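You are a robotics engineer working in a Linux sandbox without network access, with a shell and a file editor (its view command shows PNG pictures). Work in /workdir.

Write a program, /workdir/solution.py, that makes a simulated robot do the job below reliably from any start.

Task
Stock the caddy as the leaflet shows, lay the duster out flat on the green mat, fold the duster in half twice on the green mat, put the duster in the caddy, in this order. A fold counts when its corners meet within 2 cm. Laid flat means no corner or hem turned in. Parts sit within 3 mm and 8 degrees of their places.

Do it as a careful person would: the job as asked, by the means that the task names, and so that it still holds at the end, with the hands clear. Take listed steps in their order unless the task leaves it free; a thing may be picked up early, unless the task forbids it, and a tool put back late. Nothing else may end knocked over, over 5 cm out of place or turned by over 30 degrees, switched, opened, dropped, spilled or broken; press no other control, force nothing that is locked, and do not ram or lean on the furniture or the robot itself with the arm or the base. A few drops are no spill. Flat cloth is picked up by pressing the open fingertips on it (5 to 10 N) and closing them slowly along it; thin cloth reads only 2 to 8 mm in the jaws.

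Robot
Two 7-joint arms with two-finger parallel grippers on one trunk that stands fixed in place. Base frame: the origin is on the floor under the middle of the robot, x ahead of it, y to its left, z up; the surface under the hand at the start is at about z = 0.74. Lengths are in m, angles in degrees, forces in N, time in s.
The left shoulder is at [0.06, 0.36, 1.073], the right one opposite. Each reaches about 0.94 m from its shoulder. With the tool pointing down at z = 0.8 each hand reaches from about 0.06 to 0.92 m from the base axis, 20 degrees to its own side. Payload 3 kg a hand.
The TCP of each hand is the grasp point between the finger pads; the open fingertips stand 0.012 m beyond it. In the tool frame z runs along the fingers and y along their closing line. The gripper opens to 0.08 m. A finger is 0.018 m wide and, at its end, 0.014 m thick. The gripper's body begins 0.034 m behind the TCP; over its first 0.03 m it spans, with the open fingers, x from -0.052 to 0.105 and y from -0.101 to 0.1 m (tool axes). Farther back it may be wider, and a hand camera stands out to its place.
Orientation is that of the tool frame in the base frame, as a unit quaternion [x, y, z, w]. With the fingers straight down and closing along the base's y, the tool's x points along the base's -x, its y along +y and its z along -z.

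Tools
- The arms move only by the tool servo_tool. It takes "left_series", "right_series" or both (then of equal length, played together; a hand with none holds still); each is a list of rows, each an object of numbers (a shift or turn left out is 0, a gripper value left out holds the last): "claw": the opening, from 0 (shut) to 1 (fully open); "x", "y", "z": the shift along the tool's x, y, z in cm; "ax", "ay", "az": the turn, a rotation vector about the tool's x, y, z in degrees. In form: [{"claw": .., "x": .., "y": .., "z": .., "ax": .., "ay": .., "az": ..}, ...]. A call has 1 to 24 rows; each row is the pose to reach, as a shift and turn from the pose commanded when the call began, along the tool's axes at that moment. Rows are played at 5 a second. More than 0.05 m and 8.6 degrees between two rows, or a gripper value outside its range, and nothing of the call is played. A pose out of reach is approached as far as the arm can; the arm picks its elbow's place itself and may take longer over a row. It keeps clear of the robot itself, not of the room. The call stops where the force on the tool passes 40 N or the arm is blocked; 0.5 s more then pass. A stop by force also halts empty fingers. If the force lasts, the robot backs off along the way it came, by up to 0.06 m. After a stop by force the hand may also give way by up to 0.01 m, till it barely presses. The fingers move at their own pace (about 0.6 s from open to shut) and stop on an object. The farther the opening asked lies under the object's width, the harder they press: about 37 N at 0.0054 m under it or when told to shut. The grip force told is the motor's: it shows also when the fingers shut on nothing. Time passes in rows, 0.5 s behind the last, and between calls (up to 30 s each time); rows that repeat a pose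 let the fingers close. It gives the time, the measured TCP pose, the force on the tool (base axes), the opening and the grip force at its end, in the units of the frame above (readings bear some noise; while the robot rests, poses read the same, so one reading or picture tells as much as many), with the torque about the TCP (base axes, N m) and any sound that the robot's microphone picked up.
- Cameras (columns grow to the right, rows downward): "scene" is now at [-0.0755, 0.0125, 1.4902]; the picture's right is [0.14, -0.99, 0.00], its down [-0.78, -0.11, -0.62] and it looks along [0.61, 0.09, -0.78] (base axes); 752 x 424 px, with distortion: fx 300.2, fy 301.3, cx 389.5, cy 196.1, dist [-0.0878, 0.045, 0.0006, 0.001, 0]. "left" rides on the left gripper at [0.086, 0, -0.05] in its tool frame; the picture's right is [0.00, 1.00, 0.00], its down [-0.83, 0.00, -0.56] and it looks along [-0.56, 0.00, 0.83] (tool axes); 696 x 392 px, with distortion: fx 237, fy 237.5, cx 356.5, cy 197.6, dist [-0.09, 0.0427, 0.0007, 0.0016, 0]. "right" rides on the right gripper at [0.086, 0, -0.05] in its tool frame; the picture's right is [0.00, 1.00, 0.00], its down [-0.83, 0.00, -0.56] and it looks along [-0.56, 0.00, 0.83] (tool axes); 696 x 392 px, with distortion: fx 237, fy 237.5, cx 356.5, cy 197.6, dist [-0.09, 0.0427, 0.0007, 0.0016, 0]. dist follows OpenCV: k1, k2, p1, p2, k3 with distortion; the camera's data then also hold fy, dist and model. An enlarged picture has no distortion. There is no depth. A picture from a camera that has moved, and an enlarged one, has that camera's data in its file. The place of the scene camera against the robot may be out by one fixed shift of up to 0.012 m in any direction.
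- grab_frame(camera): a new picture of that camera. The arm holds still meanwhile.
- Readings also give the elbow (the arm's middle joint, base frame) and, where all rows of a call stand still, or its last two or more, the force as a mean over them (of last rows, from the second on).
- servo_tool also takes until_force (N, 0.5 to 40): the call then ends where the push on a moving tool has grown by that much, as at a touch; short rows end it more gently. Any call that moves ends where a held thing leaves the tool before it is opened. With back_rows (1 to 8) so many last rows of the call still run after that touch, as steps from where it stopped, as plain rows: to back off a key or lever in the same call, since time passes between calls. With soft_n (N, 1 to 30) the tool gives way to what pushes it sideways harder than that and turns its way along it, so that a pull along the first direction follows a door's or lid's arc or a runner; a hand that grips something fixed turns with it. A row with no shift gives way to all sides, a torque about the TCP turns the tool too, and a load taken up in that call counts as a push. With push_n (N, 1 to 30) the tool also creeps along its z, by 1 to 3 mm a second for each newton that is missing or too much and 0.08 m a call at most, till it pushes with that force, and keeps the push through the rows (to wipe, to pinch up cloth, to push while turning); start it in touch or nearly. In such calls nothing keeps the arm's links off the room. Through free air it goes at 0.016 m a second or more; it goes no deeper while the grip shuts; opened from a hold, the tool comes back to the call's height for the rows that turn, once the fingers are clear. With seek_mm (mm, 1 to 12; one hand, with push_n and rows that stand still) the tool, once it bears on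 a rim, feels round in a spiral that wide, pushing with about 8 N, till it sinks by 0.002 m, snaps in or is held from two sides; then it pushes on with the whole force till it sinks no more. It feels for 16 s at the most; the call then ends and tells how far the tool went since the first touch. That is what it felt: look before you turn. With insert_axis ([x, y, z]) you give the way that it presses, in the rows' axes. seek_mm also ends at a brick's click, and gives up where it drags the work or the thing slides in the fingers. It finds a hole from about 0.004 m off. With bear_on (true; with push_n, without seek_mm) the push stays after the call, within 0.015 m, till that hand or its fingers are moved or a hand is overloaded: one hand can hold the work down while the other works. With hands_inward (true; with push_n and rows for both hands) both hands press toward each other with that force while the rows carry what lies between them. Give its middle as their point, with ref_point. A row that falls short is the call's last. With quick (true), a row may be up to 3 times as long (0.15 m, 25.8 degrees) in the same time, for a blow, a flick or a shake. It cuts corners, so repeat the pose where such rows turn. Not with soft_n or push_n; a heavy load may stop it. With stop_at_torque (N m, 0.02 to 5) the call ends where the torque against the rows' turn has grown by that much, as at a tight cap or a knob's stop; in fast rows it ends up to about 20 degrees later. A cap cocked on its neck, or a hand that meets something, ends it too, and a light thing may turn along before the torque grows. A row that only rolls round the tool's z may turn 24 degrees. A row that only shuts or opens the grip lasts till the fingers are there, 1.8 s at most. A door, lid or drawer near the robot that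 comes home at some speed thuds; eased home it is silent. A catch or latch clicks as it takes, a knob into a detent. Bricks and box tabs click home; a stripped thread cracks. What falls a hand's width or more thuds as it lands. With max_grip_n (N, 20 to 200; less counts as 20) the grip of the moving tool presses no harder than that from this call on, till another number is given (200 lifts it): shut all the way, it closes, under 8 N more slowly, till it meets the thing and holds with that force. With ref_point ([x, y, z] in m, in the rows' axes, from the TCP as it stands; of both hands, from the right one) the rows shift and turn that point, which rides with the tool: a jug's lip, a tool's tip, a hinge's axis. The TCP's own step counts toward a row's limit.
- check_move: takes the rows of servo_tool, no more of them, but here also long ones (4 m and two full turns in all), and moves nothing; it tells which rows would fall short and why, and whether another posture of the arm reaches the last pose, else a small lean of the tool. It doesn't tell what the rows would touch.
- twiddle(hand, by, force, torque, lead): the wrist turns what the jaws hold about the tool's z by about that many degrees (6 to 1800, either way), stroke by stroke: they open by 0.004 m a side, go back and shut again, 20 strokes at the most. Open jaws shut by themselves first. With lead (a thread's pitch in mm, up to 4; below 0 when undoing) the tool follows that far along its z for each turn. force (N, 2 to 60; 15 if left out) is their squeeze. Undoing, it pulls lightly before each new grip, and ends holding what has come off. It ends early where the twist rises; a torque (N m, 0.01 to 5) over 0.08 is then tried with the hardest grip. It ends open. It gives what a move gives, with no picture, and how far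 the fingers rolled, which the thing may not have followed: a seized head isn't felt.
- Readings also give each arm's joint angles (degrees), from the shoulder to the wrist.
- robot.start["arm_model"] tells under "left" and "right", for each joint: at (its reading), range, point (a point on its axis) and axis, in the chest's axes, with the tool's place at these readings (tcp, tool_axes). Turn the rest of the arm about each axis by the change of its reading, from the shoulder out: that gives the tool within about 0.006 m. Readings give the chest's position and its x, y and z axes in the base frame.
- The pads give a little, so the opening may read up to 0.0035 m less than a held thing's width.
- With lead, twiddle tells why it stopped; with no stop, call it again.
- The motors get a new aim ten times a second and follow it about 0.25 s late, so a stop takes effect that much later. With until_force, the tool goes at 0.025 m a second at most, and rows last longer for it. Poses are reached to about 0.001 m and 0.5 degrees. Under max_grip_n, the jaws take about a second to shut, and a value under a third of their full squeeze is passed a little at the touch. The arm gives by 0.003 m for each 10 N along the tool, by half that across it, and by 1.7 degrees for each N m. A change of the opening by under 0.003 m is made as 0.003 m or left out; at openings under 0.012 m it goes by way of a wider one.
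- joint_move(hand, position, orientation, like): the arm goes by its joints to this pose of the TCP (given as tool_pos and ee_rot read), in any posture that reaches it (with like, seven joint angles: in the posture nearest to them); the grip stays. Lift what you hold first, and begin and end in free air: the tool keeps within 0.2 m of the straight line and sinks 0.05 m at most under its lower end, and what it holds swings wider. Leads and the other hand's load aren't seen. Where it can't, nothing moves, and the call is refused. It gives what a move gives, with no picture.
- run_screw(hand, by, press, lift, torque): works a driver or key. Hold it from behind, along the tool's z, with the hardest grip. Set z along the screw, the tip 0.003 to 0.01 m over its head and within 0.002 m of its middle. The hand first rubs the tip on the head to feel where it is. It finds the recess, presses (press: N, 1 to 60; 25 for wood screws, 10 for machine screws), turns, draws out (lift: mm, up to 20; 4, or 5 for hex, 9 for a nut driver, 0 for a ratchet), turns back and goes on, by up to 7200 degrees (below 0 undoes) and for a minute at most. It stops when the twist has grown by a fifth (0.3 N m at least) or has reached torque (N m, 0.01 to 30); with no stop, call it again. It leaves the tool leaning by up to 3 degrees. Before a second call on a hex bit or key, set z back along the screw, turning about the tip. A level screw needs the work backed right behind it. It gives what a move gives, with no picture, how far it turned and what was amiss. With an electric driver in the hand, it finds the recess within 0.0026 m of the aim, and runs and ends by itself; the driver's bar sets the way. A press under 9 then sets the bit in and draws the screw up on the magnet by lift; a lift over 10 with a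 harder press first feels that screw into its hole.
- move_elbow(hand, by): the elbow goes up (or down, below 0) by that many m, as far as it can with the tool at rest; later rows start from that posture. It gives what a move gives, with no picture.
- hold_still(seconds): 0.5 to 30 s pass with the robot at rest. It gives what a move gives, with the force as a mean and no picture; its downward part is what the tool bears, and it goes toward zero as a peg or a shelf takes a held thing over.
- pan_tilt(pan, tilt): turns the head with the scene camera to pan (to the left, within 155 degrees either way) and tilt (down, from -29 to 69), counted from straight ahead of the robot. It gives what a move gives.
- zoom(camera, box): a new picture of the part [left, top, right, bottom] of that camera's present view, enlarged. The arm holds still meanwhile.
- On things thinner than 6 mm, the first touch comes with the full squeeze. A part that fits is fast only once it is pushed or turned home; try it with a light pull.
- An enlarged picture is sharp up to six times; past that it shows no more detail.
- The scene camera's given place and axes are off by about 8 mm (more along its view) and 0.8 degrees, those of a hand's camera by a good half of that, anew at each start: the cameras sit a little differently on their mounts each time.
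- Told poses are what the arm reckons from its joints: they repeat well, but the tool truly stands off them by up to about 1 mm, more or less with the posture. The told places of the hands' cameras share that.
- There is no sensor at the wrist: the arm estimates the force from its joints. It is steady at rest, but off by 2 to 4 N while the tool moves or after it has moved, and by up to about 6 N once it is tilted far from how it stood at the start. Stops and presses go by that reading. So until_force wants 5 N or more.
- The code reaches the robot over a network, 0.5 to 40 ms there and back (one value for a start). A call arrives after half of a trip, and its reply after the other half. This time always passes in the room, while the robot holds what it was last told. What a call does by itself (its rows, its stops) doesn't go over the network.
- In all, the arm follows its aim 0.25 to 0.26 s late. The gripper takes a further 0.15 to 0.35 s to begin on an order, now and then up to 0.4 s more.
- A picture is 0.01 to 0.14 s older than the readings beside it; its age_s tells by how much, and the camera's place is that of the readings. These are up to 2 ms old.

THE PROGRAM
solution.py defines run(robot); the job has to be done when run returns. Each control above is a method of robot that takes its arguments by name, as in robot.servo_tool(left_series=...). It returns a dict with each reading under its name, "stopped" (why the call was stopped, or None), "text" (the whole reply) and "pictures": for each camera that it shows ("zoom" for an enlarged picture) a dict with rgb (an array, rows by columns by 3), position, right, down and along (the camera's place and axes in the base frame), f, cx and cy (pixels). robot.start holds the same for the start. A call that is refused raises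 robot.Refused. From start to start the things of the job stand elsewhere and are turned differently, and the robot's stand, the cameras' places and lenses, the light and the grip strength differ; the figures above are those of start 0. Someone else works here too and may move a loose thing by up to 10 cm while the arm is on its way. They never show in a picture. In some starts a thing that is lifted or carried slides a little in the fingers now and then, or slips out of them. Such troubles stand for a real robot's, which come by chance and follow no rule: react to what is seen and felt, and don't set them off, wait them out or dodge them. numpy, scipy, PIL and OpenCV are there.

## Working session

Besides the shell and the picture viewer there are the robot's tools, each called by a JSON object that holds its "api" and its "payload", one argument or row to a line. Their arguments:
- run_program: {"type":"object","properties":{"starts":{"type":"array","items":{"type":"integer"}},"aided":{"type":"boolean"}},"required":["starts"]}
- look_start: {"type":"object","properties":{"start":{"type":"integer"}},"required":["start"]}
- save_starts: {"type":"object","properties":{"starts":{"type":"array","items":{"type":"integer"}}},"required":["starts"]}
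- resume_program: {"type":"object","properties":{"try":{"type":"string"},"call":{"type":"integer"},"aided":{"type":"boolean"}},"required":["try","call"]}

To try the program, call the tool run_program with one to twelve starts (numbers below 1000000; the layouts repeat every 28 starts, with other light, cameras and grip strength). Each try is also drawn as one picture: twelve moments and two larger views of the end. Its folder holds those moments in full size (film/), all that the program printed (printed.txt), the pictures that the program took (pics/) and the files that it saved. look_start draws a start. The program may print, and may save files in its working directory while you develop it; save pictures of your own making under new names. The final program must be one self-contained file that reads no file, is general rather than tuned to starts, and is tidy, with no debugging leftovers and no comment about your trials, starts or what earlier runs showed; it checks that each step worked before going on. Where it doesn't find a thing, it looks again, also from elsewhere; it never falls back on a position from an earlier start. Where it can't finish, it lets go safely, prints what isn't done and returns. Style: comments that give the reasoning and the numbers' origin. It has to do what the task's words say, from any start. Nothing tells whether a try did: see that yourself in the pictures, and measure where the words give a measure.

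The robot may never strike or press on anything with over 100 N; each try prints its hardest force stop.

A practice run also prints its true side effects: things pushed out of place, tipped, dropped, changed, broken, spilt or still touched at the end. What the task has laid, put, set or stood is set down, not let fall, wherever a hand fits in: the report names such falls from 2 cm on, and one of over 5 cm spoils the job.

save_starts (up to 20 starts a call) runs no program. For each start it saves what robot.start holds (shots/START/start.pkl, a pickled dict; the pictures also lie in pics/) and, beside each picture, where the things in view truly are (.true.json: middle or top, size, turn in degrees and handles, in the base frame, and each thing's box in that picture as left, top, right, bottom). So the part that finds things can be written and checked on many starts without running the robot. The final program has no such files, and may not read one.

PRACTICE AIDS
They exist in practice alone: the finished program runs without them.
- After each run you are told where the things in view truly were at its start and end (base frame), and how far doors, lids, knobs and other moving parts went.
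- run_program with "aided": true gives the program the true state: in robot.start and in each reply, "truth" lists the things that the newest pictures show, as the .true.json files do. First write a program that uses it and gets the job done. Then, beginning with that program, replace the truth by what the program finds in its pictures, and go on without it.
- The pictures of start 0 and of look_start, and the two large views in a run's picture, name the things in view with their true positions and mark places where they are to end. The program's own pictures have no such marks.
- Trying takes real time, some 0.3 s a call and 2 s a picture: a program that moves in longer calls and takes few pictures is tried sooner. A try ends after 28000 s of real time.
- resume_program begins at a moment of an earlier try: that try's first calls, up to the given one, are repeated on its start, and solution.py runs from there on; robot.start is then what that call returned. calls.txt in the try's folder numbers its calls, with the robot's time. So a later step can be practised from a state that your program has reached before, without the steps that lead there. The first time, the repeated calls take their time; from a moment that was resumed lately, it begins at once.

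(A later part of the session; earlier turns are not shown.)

{"api": "run_program", "payload": {
  "starts": [100,101,102,103,104,105,106,107,108,109]
}}

```text
start 100: the program ran to its end; ended at 1501 s after 707 calls; force stops 0; side effects: none; picture: runs/088_start100/film.png
truly, at the start (base frame, m): graphite tube middle [0.346, 0.481, 0.767], turned 111.0 degrees; brass slide middle [0.659, 0.489, 0.77], turned -13.0 degrees; fret oil bottle middle [0.282, 0.37, 0.777], turned -8.0 degrees; string wax stick middle [0.622, 0.355, 0.774], turned -87.0 degrees; guitar polish bottle middle [0.496, 0.467, 0.785], turned 104.0 degrees; soundhole humidifier middle [0.663, 0.384, 0.777], turned 89.0 degrees; duster middle [0.686, -0.015, 0.756], its own corners [[0.617, 0.05, 0.742], [0.591, -0.024, 0.748], [0.78, -0.017, 0.741], [0.713, 0.071, 0.746]], 30% lying open; green mat top [0.437, 0.017, 0.742], turned 90.0 degrees; caddy top [0.422, 0.323, 0.746], turned 90.0 degrees; caddy middle [0.447, 0.323, 0.755], turned -90.0 degrees; burnt valve middle [0.585, -0.322, 0.829], turned -90.0 degrees; thumb nut middle [0.585, -0.36, 0.886], turned -90.0 degrees; retainer bar middle [0.585, -0.36, 0.874], turned -90.0 degrees; pole piece middle [0.547, 0.644, 0.76], turned -90.0 degrees; leaflet middle [0.798, 0.301, 0.873], turned -90.0 degrees; pole piece middle [0.597, 0.644, 0.76], turned -90.0 degrees
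truly, at the end (base frame, m): graphite tube middle [0.548, 0.233, 0.773], turned 171.0 degrees; brass slide middle [0.547, 0.264, 0.776], turned 47.0 degrees; fret oil bottle middle [0.547, 0.364, 0.783], turned 95.0 degrees; string wax stick middle [0.548, 0.33, 0.78], turned -12.0 degrees; guitar polish bottle middle [0.548, 0.405, 0.791], turned 90.0 degrees; soundhole humidifier middle [0.548, 0.298, 0.783], turned -180.0 degrees; duster middle [0.406, 0.338, 0.75], its own corners [[0.347, 0.275, 0.748], [0.349, 0.278, 0.747], [0.355, 0.279, 0.747], [0.348, 0.275, 0.76]], 25% lying open; green mat top [0.437, 0.017, 0.742], turned 90.0 degrees; caddy top [0.423, 0.323, 0.746], turned 90.0 degrees; small pickup ring middle [0.487, -0.85, 0.757], turned 0.0 degrees; bar magnet middle [0.524, 0.936, 0.758], turned -90.0 degrees; parts board middle [0.567, -0.85, 0.749], turned -90.0 degrees; maple spacer middle [0.579, 0.818, 0.758], turned -90.0 degrees; base plate middle [0.589, 0.936, 0.762], turned -90.0 degrees; pickup parts board middle [0.567, 0.818, 0.747], turned -90.0 degrees; pickup cover middle [0.417, 0.668, 0.751], turned -90.0 degrees

start 101: the program ran to its end; ended at 1044 s after 511 calls; force stops 2, the hardest at 40 N; side effects: none; picture: runs/088_start101/film.png
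truly, at the start (base frame, m): graphite tube middle [0.634, 0.431, 0.767], turned -75.0 degrees; brass slide middle [0.599, 0.496, 0.77], turned -172.0 degrees; fret oil bottle middle [0.378, 0.467, 0.777], turned -175.0 degrees; string wax stick middle [0.635, 0.378, 0.774], turned -55.0 degrees; guitar polish bottle middle [0.46, 0.51, 0.785], turned 27.0 degrees; soundhole humidifier middle [0.632, 0.33, 0.777], turned -86.0 degrees; duster middle [0.727, -0.052, 0.756], its own corners [[0.664, 0.008, 0.741], [0.636, -0.062, 0.752], [0.821, -0.046, 0.741], [0.771, 0.025, 0.744]], 27% lying open; green mat top [0.437, 0.017, 0.742], turned 90.0 degrees; caddy top [0.422, 0.323, 0.746], turned 90.0 degrees; caddy middle [0.447, 0.323, 0.755], turned -90.0 degrees; pole piece middle [0.547, 0.644, 0.76], turned -90.0 degrees; pole piece middle [0.597, 0.644, 0.76], turned -90.0 degrees; pole piece middle [0.547, 0.677, 0.76], turned -90.0 degrees; pickup cover middle [0.417, 0.668, 0.751], turned -90.0 degrees; pole piece middle [0.597, 0.677, 0.76], turned -90.0 degrees; burnt valve middle [0.585, -0.322, 0.829], turned -90.0 degrees
truly, at the end (base frame, m): graphite tube middle [0.547, 0.232, 0.773], turned 30.0 degrees; brass slide middle [0.547, 0.263, 0.776], turned 172.0 degrees; fret oil bottle middle [0.546, 0.364, 0.783], turned 35.0 degrees; string wax stick middle [0.547, 0.33, 0.78], turned 6.0 degrees; guitar polish bottle middle [0.547, 0.405, 0.791], turned 12.0 degrees; soundhole humidifier middle [0.547, 0.299, 0.783], turned 0.0 degrees; duster middle [0.407, 0.343, 0.749], its own corners [[0.469, 0.285, 0.753], [0.463, 0.286, 0.747], [0.464, 0.282, 0.747], [0.472, 0.284, 0.747]], 26% lying open; green mat top [0.437, 0.017, 0.742], turned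 90.0 degrees; caddy top [0.422, 0.323, 0.746], turned 90.0 degrees; black coil middle [0.389, 0.968, 0.746], turned -90.0 degrees; small pickup ring middle [0.487, -0.85, 0.757], turned 0.0 degrees; maple spacer middle [0.579, 0.818, 0.758], turned -90.0 degrees; parts board middle [0.567, -0.85, 0.749], turned -90.0 degrees; base plate middle [0.589, 0.936, 0.762], turned -90.0 degrees; pole piece middle [0.547, 0.743, 0.76], turned -90.0 degrees; pickup parts board middle [0.567, 0.818, 0.747], turned -90.0 degrees

start 102: the program ran to its end; ended at 2524 s after 1187 calls; force stops 13, the hardest at 46 N; side effects: none; picture: runs/088_start102/film.png
truly, at the start (base frame, m): graphite tube middle [0.581, 0.59, 0.767], turned -61.0 degrees; brass slide middle [0.402, 0.614, 0.77], turned 157.0 degrees; fret oil bottle middle [0.334, 0.585, 0.777], turned -121.0 degrees; string wax stick middle [0.474, 0.556, 0.774], turned -105.0 degrees; guitar polish bottle middle [0.652, 0.409, 0.785], turned -37.0 degrees; soundhole humidifier middle [0.634, 0.48, 0.777], turned -180.0 degrees; duster middle [0.709, 0.076, 0.756], its own corners [[0.634, 0.108, 0.741], [0.621, 0.023, 0.755], [0.793, 0.101, 0.741], [0.71, 0.161, 0.743]], 28% lying open; green mat top [0.437, 0.117, 0.742], turned 90.0 degrees; caddy top [0.422, 0.423, 0.746], turned 90.0 degrees; caddy middle [0.447, 0.423, 0.755], turned -90.0 degrees; burnt valve middle [0.585, -0.222, 0.829], turned -90.0 degrees; thumb nut middle [0.585, -0.26, 0.886], turned -90.0 degrees; retainer bar middle [0.585, -0.26, 0.874], turned -90.0 degrees; pickup cover middle [0.417, 0.768, 0.751], turned -90.0 degrees; pole piece middle [0.547, 0.744, 0.76], turned -90.0 degrees; pole piece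 middle [0.547, 0.777, 0.76], turned -90.0 degrees
truly, at the end (base frame, m): graphite tube middle [0.547, 0.332, 0.773], turned -77.0 degrees; brass slide middle [0.547, 0.364, 0.776], turned 128.0 degrees; fret oil bottle middle [0.547, 0.464, 0.783], turned -76.0 degrees; string wax stick middle [0.547, 0.431, 0.78], turned -119.0 degrees; guitar polish bottle middle [0.547, 0.505, 0.791], turned -22.0 degrees; soundhole humidifier middle [0.547, 0.398, 0.783], turned -91.0 degrees; duster middle [0.35, 0.075, 0.751], its own corners [[0.351, 0.227, 0.747], [0.326, 0.091, 0.743], [0.288, -0.085, 0.749], [0.34, 0.05, 0.743]], 44% lying open; green mat top [0.437, 0.117, 0.742], turned 90.0 degrees; caddy top [0.422, 0.423, 0.746], turned 90.0 degrees; pickup cover middle [0.417, 0.768, 0.751], turned -90.0 degrees; small pickup ring middle [0.487, -0.75, 0.757], turned 0.0 degrees; maple spacer middle [0.579, 0.918, 0.758], turned -90.0 degrees; pickup parts board middle [0.567, 0.918, 0.747], turned -90.0 degrees; maple spacer middle [0.613, 0.918, 0.758], turned -90.0 degrees; base plate middle [0.589, 1.036, 0.762], turned -90.0 degrees; parts board middle [0.567, -0.75, 0.749], turned -90.0 degrees
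Not done: the duster isn't folded and put away, because it won't lie flat.

start 103: the program ran to its end; ended at 3199 s after 1405 calls; force stops 5, the hardest at 40 N; side effects: none; picture: runs/088_start103/film.png
truly, at the start (base frame, m): graphite tube middle [0.336, 0.491, 0.767], turned 106.0 degrees; brass slide middle [0.295, 0.487, 0.77], turned -102.0 degrees; fret oil bottle middle [0.402, 0.472, 0.777], turned -80.0 degrees; string wax stick middle [0.291, 0.407, 0.774], turned 44.0 degrees; guitar polish bottle middle [0.559, 0.482, 0.785], turned -117.0 degrees; soundhole humidifier middle [0.456, 0.477, 0.777], turned -139.0 degrees; duster middle [0.705, -0.035, 0.756], its own corners [[0.654, 0.038, 0.741], [0.603, -0.033, 0.747], [0.806, -0.081, 0.741], [0.785, 0.028, 0.742]], 30% lying open; green mat top [0.437, 0.017, 0.742], turned 90.0 degrees; caddy top [0.422, 0.323, 0.746], turned 90.0 degrees; caddy middle [0.447, 0.323, 0.755], turned -90.0 degrees; pole piece middle [0.547, 0.644, 0.76], turned -90.0 degrees; leaflet middle [0.737, 0.294, 0.873], turned -85.0 degrees; pole piece middle [0.597, 0.644, 0.76], turned -90.0 degrees; pole piece middle [0.547, 0.677, 0.76], turned -90.0 degrees; pickup cover middle [0.417, 0.668, 0.751], turned -90.0 degrees; pole piece middle [0.597, 0.677, 0.76], turned -90.0 degrees
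truly, at the end (base frame, m): graphite tube middle [0.55, 0.227, 0.773], turned 166.0 degrees; brass slide middle [0.55, 0.259, 0.776], turned -87.0 degrees; fret oil bottle middle [0.549, 0.36, 0.783], turned 42.0 degrees; string wax stick middle [0.549, 0.325, 0.78], turned 74.0 degrees; guitar polish bottle middle [0.549, 0.401, 0.791], turned -132.0 degrees; soundhole humidifier middle [0.549, 0.294, 0.783], turned 1.0 degrees; duster middle [0.404, 0.336, 0.751], its own corners [[0.348, 0.267, 0.75], [0.361, 0.276, 0.755], [0.345, 0.284, 0.754], [0.344, 0.274, 0.749]], 25% lying open; green mat top [0.437, 0.017, 0.742], turned 90.0 degrees; caddy top [0.425, 0.318, 0.746], turned 90.0 degrees; small pickup ring middle [0.487, -0.85, 0.757], turned 0.0 degrees; bar magnet middle [0.524, 0.936, 0.758], turned -90.0 degrees; parts board middle [0.567, -0.85, 0.749], turned -90.0 degrees; maple spacer middle [0.579, 0.818, 0.758], turned -90.0 degrees; base plate middle [0.589, 0.936, 0.762], turned -90.0 degrees; pickup parts board middle [0.567, 0.818, 0.747], turned -90.0 degrees; pickup cover middle [0.417, 0.668, 0.751], turned -90.0 degrees

start 104: the program ran to its end; ended at 964 s after 473 calls; force stops 2, the hardest at 40 N; side effects: none; picture: runs/088_start104/film.png
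truly, at the start (base frame, m): graphite tube middle [0.635, 0.532, 0.767], turned 176.0 degrees; brass slide middle [0.371, 0.584, 0.77], turned 89.0 degrees; fret oil bottle middle [0.437, 0.58, 0.777], turned -27.0 degrees; string wax stick middle [0.308, 0.571, 0.774], turned 111.0 degrees; guitar polish bottle middle [0.531, 0.57, 0.785], turned 85.0 degrees; soundhole humidifier middle [0.644, 0.583, 0.777], turned 3.0 degrees; duster middle [0.72, 0.078, 0.755], its own corners [[0.651, 0.129, 0.744], [0.623, 0.054, 0.747], [0.816, 0.08, 0.742], [0.71, 0.166, 0.743]], 33% lying open; green mat top [0.437, 0.117, 0.742], turned 90.0 degrees; caddy top [0.422, 0.423, 0.746], turned 90.0 degrees; caddy middle [0.447, 0.423, 0.755], turned -90.0 degrees; thumb nut middle [0.585, -0.26, 0.886], turned -90.0 degrees; retainer bar middle [0.585, -0.26, 0.874], turned -90.0 degrees; burnt valve middle [0.585, -0.222, 0.829], turned -90.0 degrees; pole piece middle [0.547, 0.744, 0.76], turned -90.0 degrees; pickup cover middle [0.417, 0.768, 0.751], turned -90.0 degrees; pole piece middle [0.597, 0.744, 0.76], turned -90.0 degrees
truly, at the end (base frame, m): graphite tube middle [0.547, 0.332, 0.773], turned -61.0 degrees; brass slide middle [0.547, 0.364, 0.776], turned 58.0 degrees; fret oil bottle middle [0.547, 0.463, 0.783], turned -162.0 degrees; string wax stick middle [0.547, 0.43, 0.78], turned 81.0 degrees; guitar polish bottle middle [0.547, 0.505, 0.791], turned 85.0 degrees; soundhole humidifier middle [0.547, 0.399, 0.783], turned 90.0 degrees; duster middle [0.412, 0.428, 0.749], its own corners [[0.468, 0.365, 0.755], [0.472, 0.371, 0.757], [0.474, 0.369, 0.75], [0.465, 0.366, 0.755]], 26% lying open; green mat top [0.437, 0.117, 0.742], turned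 90.0 degrees; caddy top [0.422, 0.423, 0.746], turned 90.0 degrees; pickup cover middle [0.417, 0.768, 0.751], turned -90.0 degrees; pole piece middle [0.547, 0.843, 0.76], turned -90.0 degrees; black coil middle [0.389, 1.068, 0.746], turned -90.0 degrees; pole piece middle [0.547, 0.81, 0.76], turned -90.0 degrees; small pickup ring middle [0.487, -0.75, 0.757], turned 0.0 degrees; cream coil middle [0.445, 1.068, 0.746], turned -90.0 degrees; bar magnet middle [0.524, 1.036, 0.758], turned -90.0 degrees

start 105: the program ran to its end; ended at 5716 s after 2525 calls; force stops 3, the hardest at 40 N; side effects: none; picture: runs/088_start105/film.png
truly, at the start (base frame, m): graphite tube middle [0.583, 0.461, 0.767], turned -41.0 degrees; brass slide middle [0.358, 0.474, 0.77], turned 109.0 degrees; fret oil bottle middle [0.439, 0.465, 0.777], turned -105.0 degrees; string wax stick middle [0.29, 0.417, 0.774], turned 95.0 degrees; guitar polish bottle middle [0.3, 0.497, 0.785], turned -55.0 degrees; soundhole humidifier middle [0.625, 0.501, 0.777], turned 28.0 degrees; duster middle [0.706, -0.032, 0.754], its own corners [[0.644, -0.019, 0.741], [0.621, -0.082, 0.75], [0.787, 0.004, 0.741], [0.707, 0.07, 0.742]], 33% lying open; green mat top [0.437, 0.017, 0.742], turned 90.0 degrees; caddy top [0.422, 0.323, 0.746], turned 90.0 degrees; caddy middle [0.447, 0.323, 0.755], turned -90.0 degrees; pole piece middle [0.547, 0.644, 0.76], turned -90.0 degrees; pickup cover middle [0.417, 0.668, 0.751], turned -90.0 degrees; pole piece middle [0.597, 0.644, 0.76], turned -90.0 degrees; pole piece middle [0.547, 0.677, 0.76], turned -90.0 degrees; pole piece middle [0.597, 0.677, 0.76], turned -90.0 degrees; burnt valve middle [0.585, -0.322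, 0.829], turned -90.0 degrees
truly, at the end (base frame, m): graphite tube middle [0.548, 0.229, 0.773], turned 35.0 degrees; brass slide middle [0.548, 0.262, 0.776], turned 80.0 degrees; fret oil bottle middle [0.546, 0.361, 0.783], turned -59.0 degrees; string wax stick middle [0.547, 0.327, 0.78], turned -140.0 degrees; guitar polish bottle middle [0.546, 0.403, 0.791], turned -66.0 degrees; soundhole humidifier middle [0.548, 0.296, 0.783], turned 91.0 degrees; duster middle [0.465, 0.047, 0.749], its own corners [[0.624, -0.009, 0.762], [0.402, -0.046, 0.743], [0.349, 0.145, 0.754], [0.447, 0.032, 0.755]], 37% lying open; green mat top [0.437, 0.017, 0.742], turned 90.0 degrees; caddy top [0.422, 0.319, 0.746], turned 91.0 degrees; small pickup ring middle [0.487, -0.85, 0.757], turned 0.0 degrees; bar magnet middle [0.524, 0.936, 0.758], turned -90.0 degrees; maple spacer middle [0.579, 0.818, 0.758], turned -90.0 degrees; parts board middle [0.567, -0.85, 0.749], turned -90.0 degrees; base plate middle [0.589, 0.936, 0.762], turned -90.0 degrees; pickup parts board middle [0.567, 0.818, 0.747], turned -90.0 degrees; pickup cover middle [0.417, 0.668, 0.751], turned -90.0 degrees
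Not done: the duster isn't folded and put away, because it won't lie flat.

start 106: the program ran to its end; ended at 924 s after 443 calls; force stops 2, the hardest at 40 N; side effects: none; picture: runs/088_start106/film.png
truly, at the start (base frame, m): graphite tube middle [0.371, 0.568, 0.767], turned 91.0 degrees; brass slide middle [0.277, 0.425, 0.77], turned 64.0 degrees; fret oil bottle middle [0.598, 0.585, 0.777], turned -131.0 degrees; string wax stick middle [0.466, 0.588, 0.774], turned 28.0 degrees; guitar polish bottle middle [0.537, 0.612, 0.785], turned -114.0 degrees; soundhole humidifier middle [0.629, 0.486, 0.777], turned 129.0 degrees; duster middle [0.738, 0.061, 0.756], its own corners [[0.652, 0.095, 0.741], [0.655, 0.021, 0.75], [0.819, 0.094, 0.741], [0.759, 0.147, 0.742]], 28% lying open; green mat top [0.437, 0.117, 0.742], turned 90.0 degrees; caddy top [0.422, 0.423, 0.746], turned 90.0 degrees; burnt valve middle [0.585, -0.222, 0.829], turned -90.0 degrees; caddy middle [0.447, 0.423, 0.755], turned -90.0 degrees; thumb nut middle [0.585, -0.26, 0.886], turned -90.0 degrees; retainer bar middle [0.585, -0.26, 0.874], turned -90.0 degrees; pickup cover middle [0.417, 0.768, 0.751], turned -90.0 degrees; pole piece middle [0.547, 0.744, 0.76], turned -90.0 degrees; amplifier chassis middle [0.62, -0.26, 0.815], turned -90.0 degrees
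truly, at the end (base frame, m): graphite tube middle [0.547, 0.332, 0.773], turned 47.0 degrees; brass slide middle [0.547, 0.365, 0.776], turned 97.0 degrees; fret oil bottle middle [0.548, 0.464, 0.783], turned 34.0 degrees; string wax stick middle [0.547, 0.43, 0.78], turned 28.0 degrees; guitar polish bottle middle [0.546, 0.504, 0.791], turned -128.0 degrees; soundhole humidifier middle [0.546, 0.399, 0.783], turned 1.0 degrees; duster middle [0.408, 0.431, 0.749], its own corners [[0.351, 0.368, 0.75], [0.352, 0.37, 0.758], [0.348, 0.369, 0.747], [0.347, 0.37, 0.75]], 27% lying open; green mat top [0.437, 0.117, 0.742], turned 90.0 degrees; caddy top [0.422, 0.423, 0.746], turned 90.0 degrees; pickup cover middle [0.417, 0.768, 0.751], turned -90.0 degrees; small pickup ring middle [0.487, -0.75, 0.757], turned 0.0 degrees; maple spacer middle [0.579, 0.918, 0.758], turned -90.0 degrees; pickup parts board middle [0.567, 0.918, 0.747], turned -90.0 degrees; maple spacer middle [0.613, 0.918, 0.758], turned -90.0 degrees; parts board middle [0.567, -0.75, 0.749], turned -90.0 degrees; base plate middle [0.589, 1.036, 0.762], turned -90.0 degrees

start 107: the program ran to its end; ended at 933 s after 448 calls; force stops 1, the hardest at 40 N; side effects: none; picture: runs/088_start107/film.png
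truly, at the start (base frame, m): graphite tube middle [0.289, 0.598, 0.767], turned -177.0 degrees; brass slide middle [0.329, 0.693, 0.77], turned 158.0 degrees; fret oil bottle middle [0.489, 0.727, 0.777], turned 28.0 degrees; string wax stick middle [0.622, 0.563, 0.774], turned -96.0 degrees; guitar polish bottle middle [0.629, 0.677, 0.785], turned -176.0 degrees; soundhole humidifier middle [0.606, 0.618, 0.777], turned -70.0 degrees; duster middle [0.696, 0.164, 0.755], its own corners [[0.643, 0.24, 0.741], [0.604, 0.177, 0.747], [0.795, 0.106, 0.741], [0.738, 0.237, 0.742]], 29% lying open; green mat top [0.437, 0.217, 0.742], turned 90.0 degrees; caddy top [0.422, 0.523, 0.746], turned 90.0 degrees; thumb nut middle [0.585, -0.16, 0.886], turned -90.0 degrees; retainer bar middle [0.585, -0.16, 0.874], turned -90.0 degrees; burnt valve middle [0.585, -0.122, 0.829], turned -90.0 degrees; burnt valve middle [0.585, -0.198, 0.829], turned -90.0 degrees; caddy middle [0.447, 0.523, 0.755], turned -90.0 degrees; amplifier chassis middle [0.62, -0.16, 0.815], turned -90.0 degrees; pickup cover middle [0.417, 0.868, 0.751], turned -90.0 degrees
truly, at the end (base frame, m): graphite tube middle [0.546, 0.433, 0.773], turned 168.0 degrees; brass slide middle [0.547, 0.465, 0.776], turned 146.0 degrees; fret oil bottle middle [0.547, 0.564, 0.783], turned 27.0 degrees; string wax stick middle [0.547, 0.531, 0.78], turned -7.0 degrees; guitar polish bottle middle [0.546, 0.605, 0.791], turned -176.0 degrees; soundhole humidifier middle [0.546, 0.499, 0.783], turned 0.0 degrees; duster middle [0.403, 0.544, 0.75], its own corners [[0.35, 0.469, 0.747], [0.349, 0.491, 0.746], [0.344, 0.493, 0.748], [0.342, 0.48, 0.749]], 27% lying open; green mat top [0.437, 0.217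, 0.742], turned 90.0 degrees; caddy top [0.422, 0.523, 0.746], turned 90.0 degrees; pickup cover middle [0.417, 0.868, 0.751], turned -90.0 degrees; pickup parts board middle [0.567, 1.018, 0.747], turned -90.0 degrees; maple spacer middle [0.613, 1.018, 0.758], turned -90.0 degrees; small pickup ring middle [0.487, -0.65, 0.757], turned 0.0 degrees; parts board middle [0.567, -0.65, 0.749], turned -90.0 degrees

start 108: the program ran to its end; ended at 4929 s after 2108 calls; force stops 10, the hardest at 40 N; side effects: none; picture: runs/088_start108/film.png
truly, at the start (base frame, m): graphite tube middle [0.357, 0.602, 0.767], turned -89.0 degrees; brass slide middle [0.29, 0.57, 0.77], turned 9.0 degrees; fret oil bottle middle [0.48, 0.56, 0.777], turned -112.0 degrees; string wax stick middle [0.562, 0.593, 0.774], turned -162.0 degrees; guitar polish bottle middle [0.645, 0.51, 0.785], turned -107.0 degrees; soundhole humidifier middle [0.433, 0.584, 0.777], turned 175.0 degrees; duster middle [0.706, 0.091, 0.755], its own corners [[0.628, 0.125, 0.741], [0.635, 0.019, 0.741], [0.813, 0.074, 0.741], [0.76, 0.185, 0.744]], 35% lying open; green mat top [0.437, 0.117, 0.742], turned 90.0 degrees; caddy top [0.422, 0.423, 0.746], turned 90.0 degrees; caddy middle [0.447, 0.423, 0.755], turned -90.0 degrees; pickup cover middle [0.417, 0.768, 0.751], turned -90.0 degrees; thumb nut middle [0.585, -0.26, 0.886], turned -90.0 degrees; burnt valve middle [0.585, -0.222, 0.829], turned -90.0 degrees; pole piece middle [0.547, 0.744, 0.76], turned -90.0 degrees; retainer bar middle [0.585, -0.26, 0.874], turned -90.0 degrees; pole piece middle [0.597, 0.744, 0.76], turned -90.0 degrees
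truly, at the end (base frame, m): graphite tube middle [0.548, 0.331, 0.773], turned -133.0 degrees; brass slide middle [0.548, 0.362, 0.776], turned 156.0 degrees; fret oil bottle middle [0.548, 0.462, 0.783], turned -125.0 degrees; string wax stick middle [0.548, 0.428, 0.78], turned 168.0 degrees; guitar polish bottle middle [0.548, 0.504, 0.791], turned -107.0 degrees; soundhole humidifier middle [0.548, 0.397, 0.783], turned -180.0 degrees; duster middle [0.445, 0.039, 0.747], its own corners [[0.374, -0.01, 0.749], [0.373, -0.011, 0.749], [0.376, -0.013, 0.744], [0.383, 0.005, 0.759]], 26% lying open; green mat top [0.437, 0.117, 0.742], turned 90.0 degrees; caddy top [0.423, 0.421, 0.746], turned 90.0 degrees; pickup cover middle [0.417, 0.768, 0.751], turned -90.0 degrees; small pickup ring middle [0.487, -0.75, 0.757], turned 0.0 degrees; pole piece middle [0.547, 0.81, 0.76], turned -90.0 degrees; maple spacer middle [0.579, 0.918, 0.758], turned -90.0 degrees; pole piece middle [0.547, 0.777, 0.76], turned -90.0 degrees; pickup parts board middle [0.567, 0.918, 0.747], turned -90.0 degrees; maple spacer middle [0.613, 0.918, 0.758], turned -90.0 degrees
Not done: the duster isn't folded and put away, because its corners won't stay together.

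start 109: the program ran to its end; ended at 1057 s after 500 calls; force stops 0; side effects: none; picture: runs/088_start109/film.png
truly, at the start (base frame, m): graphite tube middle [0.387, 0.483, 0.767], turned -80.0 degrees; brass slide middle [0.332, 0.478, 0.77], turned 40.0 degrees; fret oil bottle middle [0.544, 0.475, 0.777], turned -146.0 degrees; string wax stick middle [0.611, 0.428, 0.774], turned 25.0 degrees; guitar polish bottle middle [0.636, 0.369, 0.785], turned -26.0 degrees; soundhole humidifier middle [0.6, 0.495, 0.777], turned 33.0 degrees; duster middle [0.719, -0.046, 0.755], its own corners [[0.638, -0.018, 0.741], [0.631, -0.098, 0.749], [0.791, -0.014, 0.742], [0.722, 0.047, 0.743]], 30% lying open; green mat top [0.437, 0.017, 0.742], turned 90.0 degrees; caddy top [0.422, 0.323, 0.746], turned 90.0 degrees; caddy middle [0.447, 0.323, 0.755], turned -90.0 degrees; leaflet middle [0.78, 0.299, 0.873], turned -91.0 degrees; pole piece middle [0.547, 0.644, 0.76], turned -90.0 degrees; pole piece middle [0.597, 0.644, 0.76], turned -90.0 degrees; burnt valve middle [0.585, -0.322, 0.829], turned -90.0 degrees; thumb nut middle [0.585, -0.36, 0.886], turned -90.0 degrees; pole piece middle [0.547, 0.677, 0.76], turned -90.0 degrees
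truly, at the end (base frame, m): graphite tube middle [0.547, 0.232, 0.773], turned -110.0 degrees; brass slide middle [0.547, 0.264, 0.776], turned 70.0 degrees; fret oil bottle middle [0.546, 0.364, 0.783], turned -55.0 degrees; string wax stick middle [0.547, 0.331, 0.78], turned -96.0 degrees; guitar polish bottle middle [0.547, 0.405, 0.791], turned -12.0 degrees; soundhole humidifier middle [0.546, 0.299, 0.783], turned 90.0 degrees; duster middle [0.405, 0.335, 0.749], its own corners [[0.465, 0.271, 0.747], [0.466, 0.27, 0.75], [0.461, 0.278, 0.755], [0.449, 0.271, 0.757]], 27% lying open; green mat top [0.437, 0.017, 0.742], turned 90.0 degrees; caddy top [0.422, 0.323, 0.746], turned 90.0 degrees; black coil middle [0.389, 0.968, 0.746], turned -90.0 degrees; small pickup ring middle [0.487, -0.85, 0.757], turned 0.0 degrees; cream coil middle [0.445, 0.968, 0.746], turned -90.0 degrees; bar magnet middle [0.524, 0.936, 0.758], turned -90.0 degrees; maple spacer middle [0.579, 0.818, 0.758], turned -90.0 degrees; parts board middle [0.567, -0.85, 0.749], turned -90.0 degrees; base plate middle [0.589, 0.936, 0.762], turned -90.0 degrees
```

```bash
cd /workdir; cat > dev/zs.py <<'E'
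import sys,glob,cv2,numpy as np,re,json
run=sys.argv[1]; W=int(sys.argv[2]); cols=int(sys.argv[3]); a=int(sys.argv[4]); b=int(sys.argv[5]); ims=[]
fs=sorted(glob.glob('/workdir/runs/%s/pics/*_zoom.png'%run),key=lambda f:int(f.split('/')[-1].split('_')[0]))
for f in fs:
    n=int(f.split('/')[-1].split('_')[0])
    if not a<=n<b: continue
    im=cv2.imread(f); o=(im[...,2].astype(int)-im[...,1]>45)&(im[...,1].astype(int)-im[...,0]>25)&(im[...,2]>120)
    if o.mean()<0.12: continue
    s=W/max(im.shape[:2]); im=cv2.resize(im,None,fx=s,fy=s,interpolation=cv2.INTER_AREA); t=np.zeros((W,W,3),np.uint8); t[:im.shape[0],:im.shape[1]]=im[:W,:W]
    cv2.putText(t,str(n),(2,12),0,0.4,(0,0,0),3); cv2.putText(t,str(n),(2,12),0,0.4,(0,255,255),1); ims.append(t)
while len(ims)%cols: ims.append(np.zeros((W,W,3),np.uint8))
cv2.imwrite('/workdir/view/%s.png'%run,np.vstack([np.hstack(ims[i:i+cols]) for i in range(0,len(ims),cols)])); print(run,len(ims))
E
for s in 102 105 108; do python3 dev/zs.py 088_start$s 150 13 0 9999 & done; wait; head -3 runs/088_start102/calls.txt | cut -c1-300; tail -32 runs/088_start102/calls.txt | cut -c1-200
```

```text
088_start102 52
088_start108 104
088_start105 117
1 5.7 s servo_tool
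2 6.8 s servo_tool
3 8.6 s joint_move
1155 2451.0 s servo_tool
1156 2452.9 s joint_move
1157 2455.0 s servo_tool
1158 2455.0 s grab_frame
1159 2455.0 s zoom
1160 2459.2 s servo_tool
1161 2460.5 s joint_move
1162 2465.0 s servo_tool
1163 2466.8 s joint_move
1164 2468.1 s servo_tool
1165 2469.2 s servo_tool
1166 2470.5 s servo_tool
1167 2479.8 s servo_tool
1168 2481.7 s servo_tool
1169 2482.4 s servo_tool
1170 2483.7 s servo_tool
1171 2493.0 s servo_tool
1172 2494.1 s servo_tool
1173 2495.5 s servo_tool
1174 2497.0 s servo_tool
1175 2500.2 s servo_tool
1176 2502.1 s servo_tool
1177 2503.2 s servo_tool
1178 2504.7 s servo_tool
1179 2509.4 s servo_tool
1180 2511.4 s joint_move
1181 2513.5 s servo_tool
1182 2513.5 s grab_frame
1183 2513.5 s zoom
1184 2518.9 s servo_tool
1185 2522.0 s servo_tool
1186 2523.8 s joint_move
```

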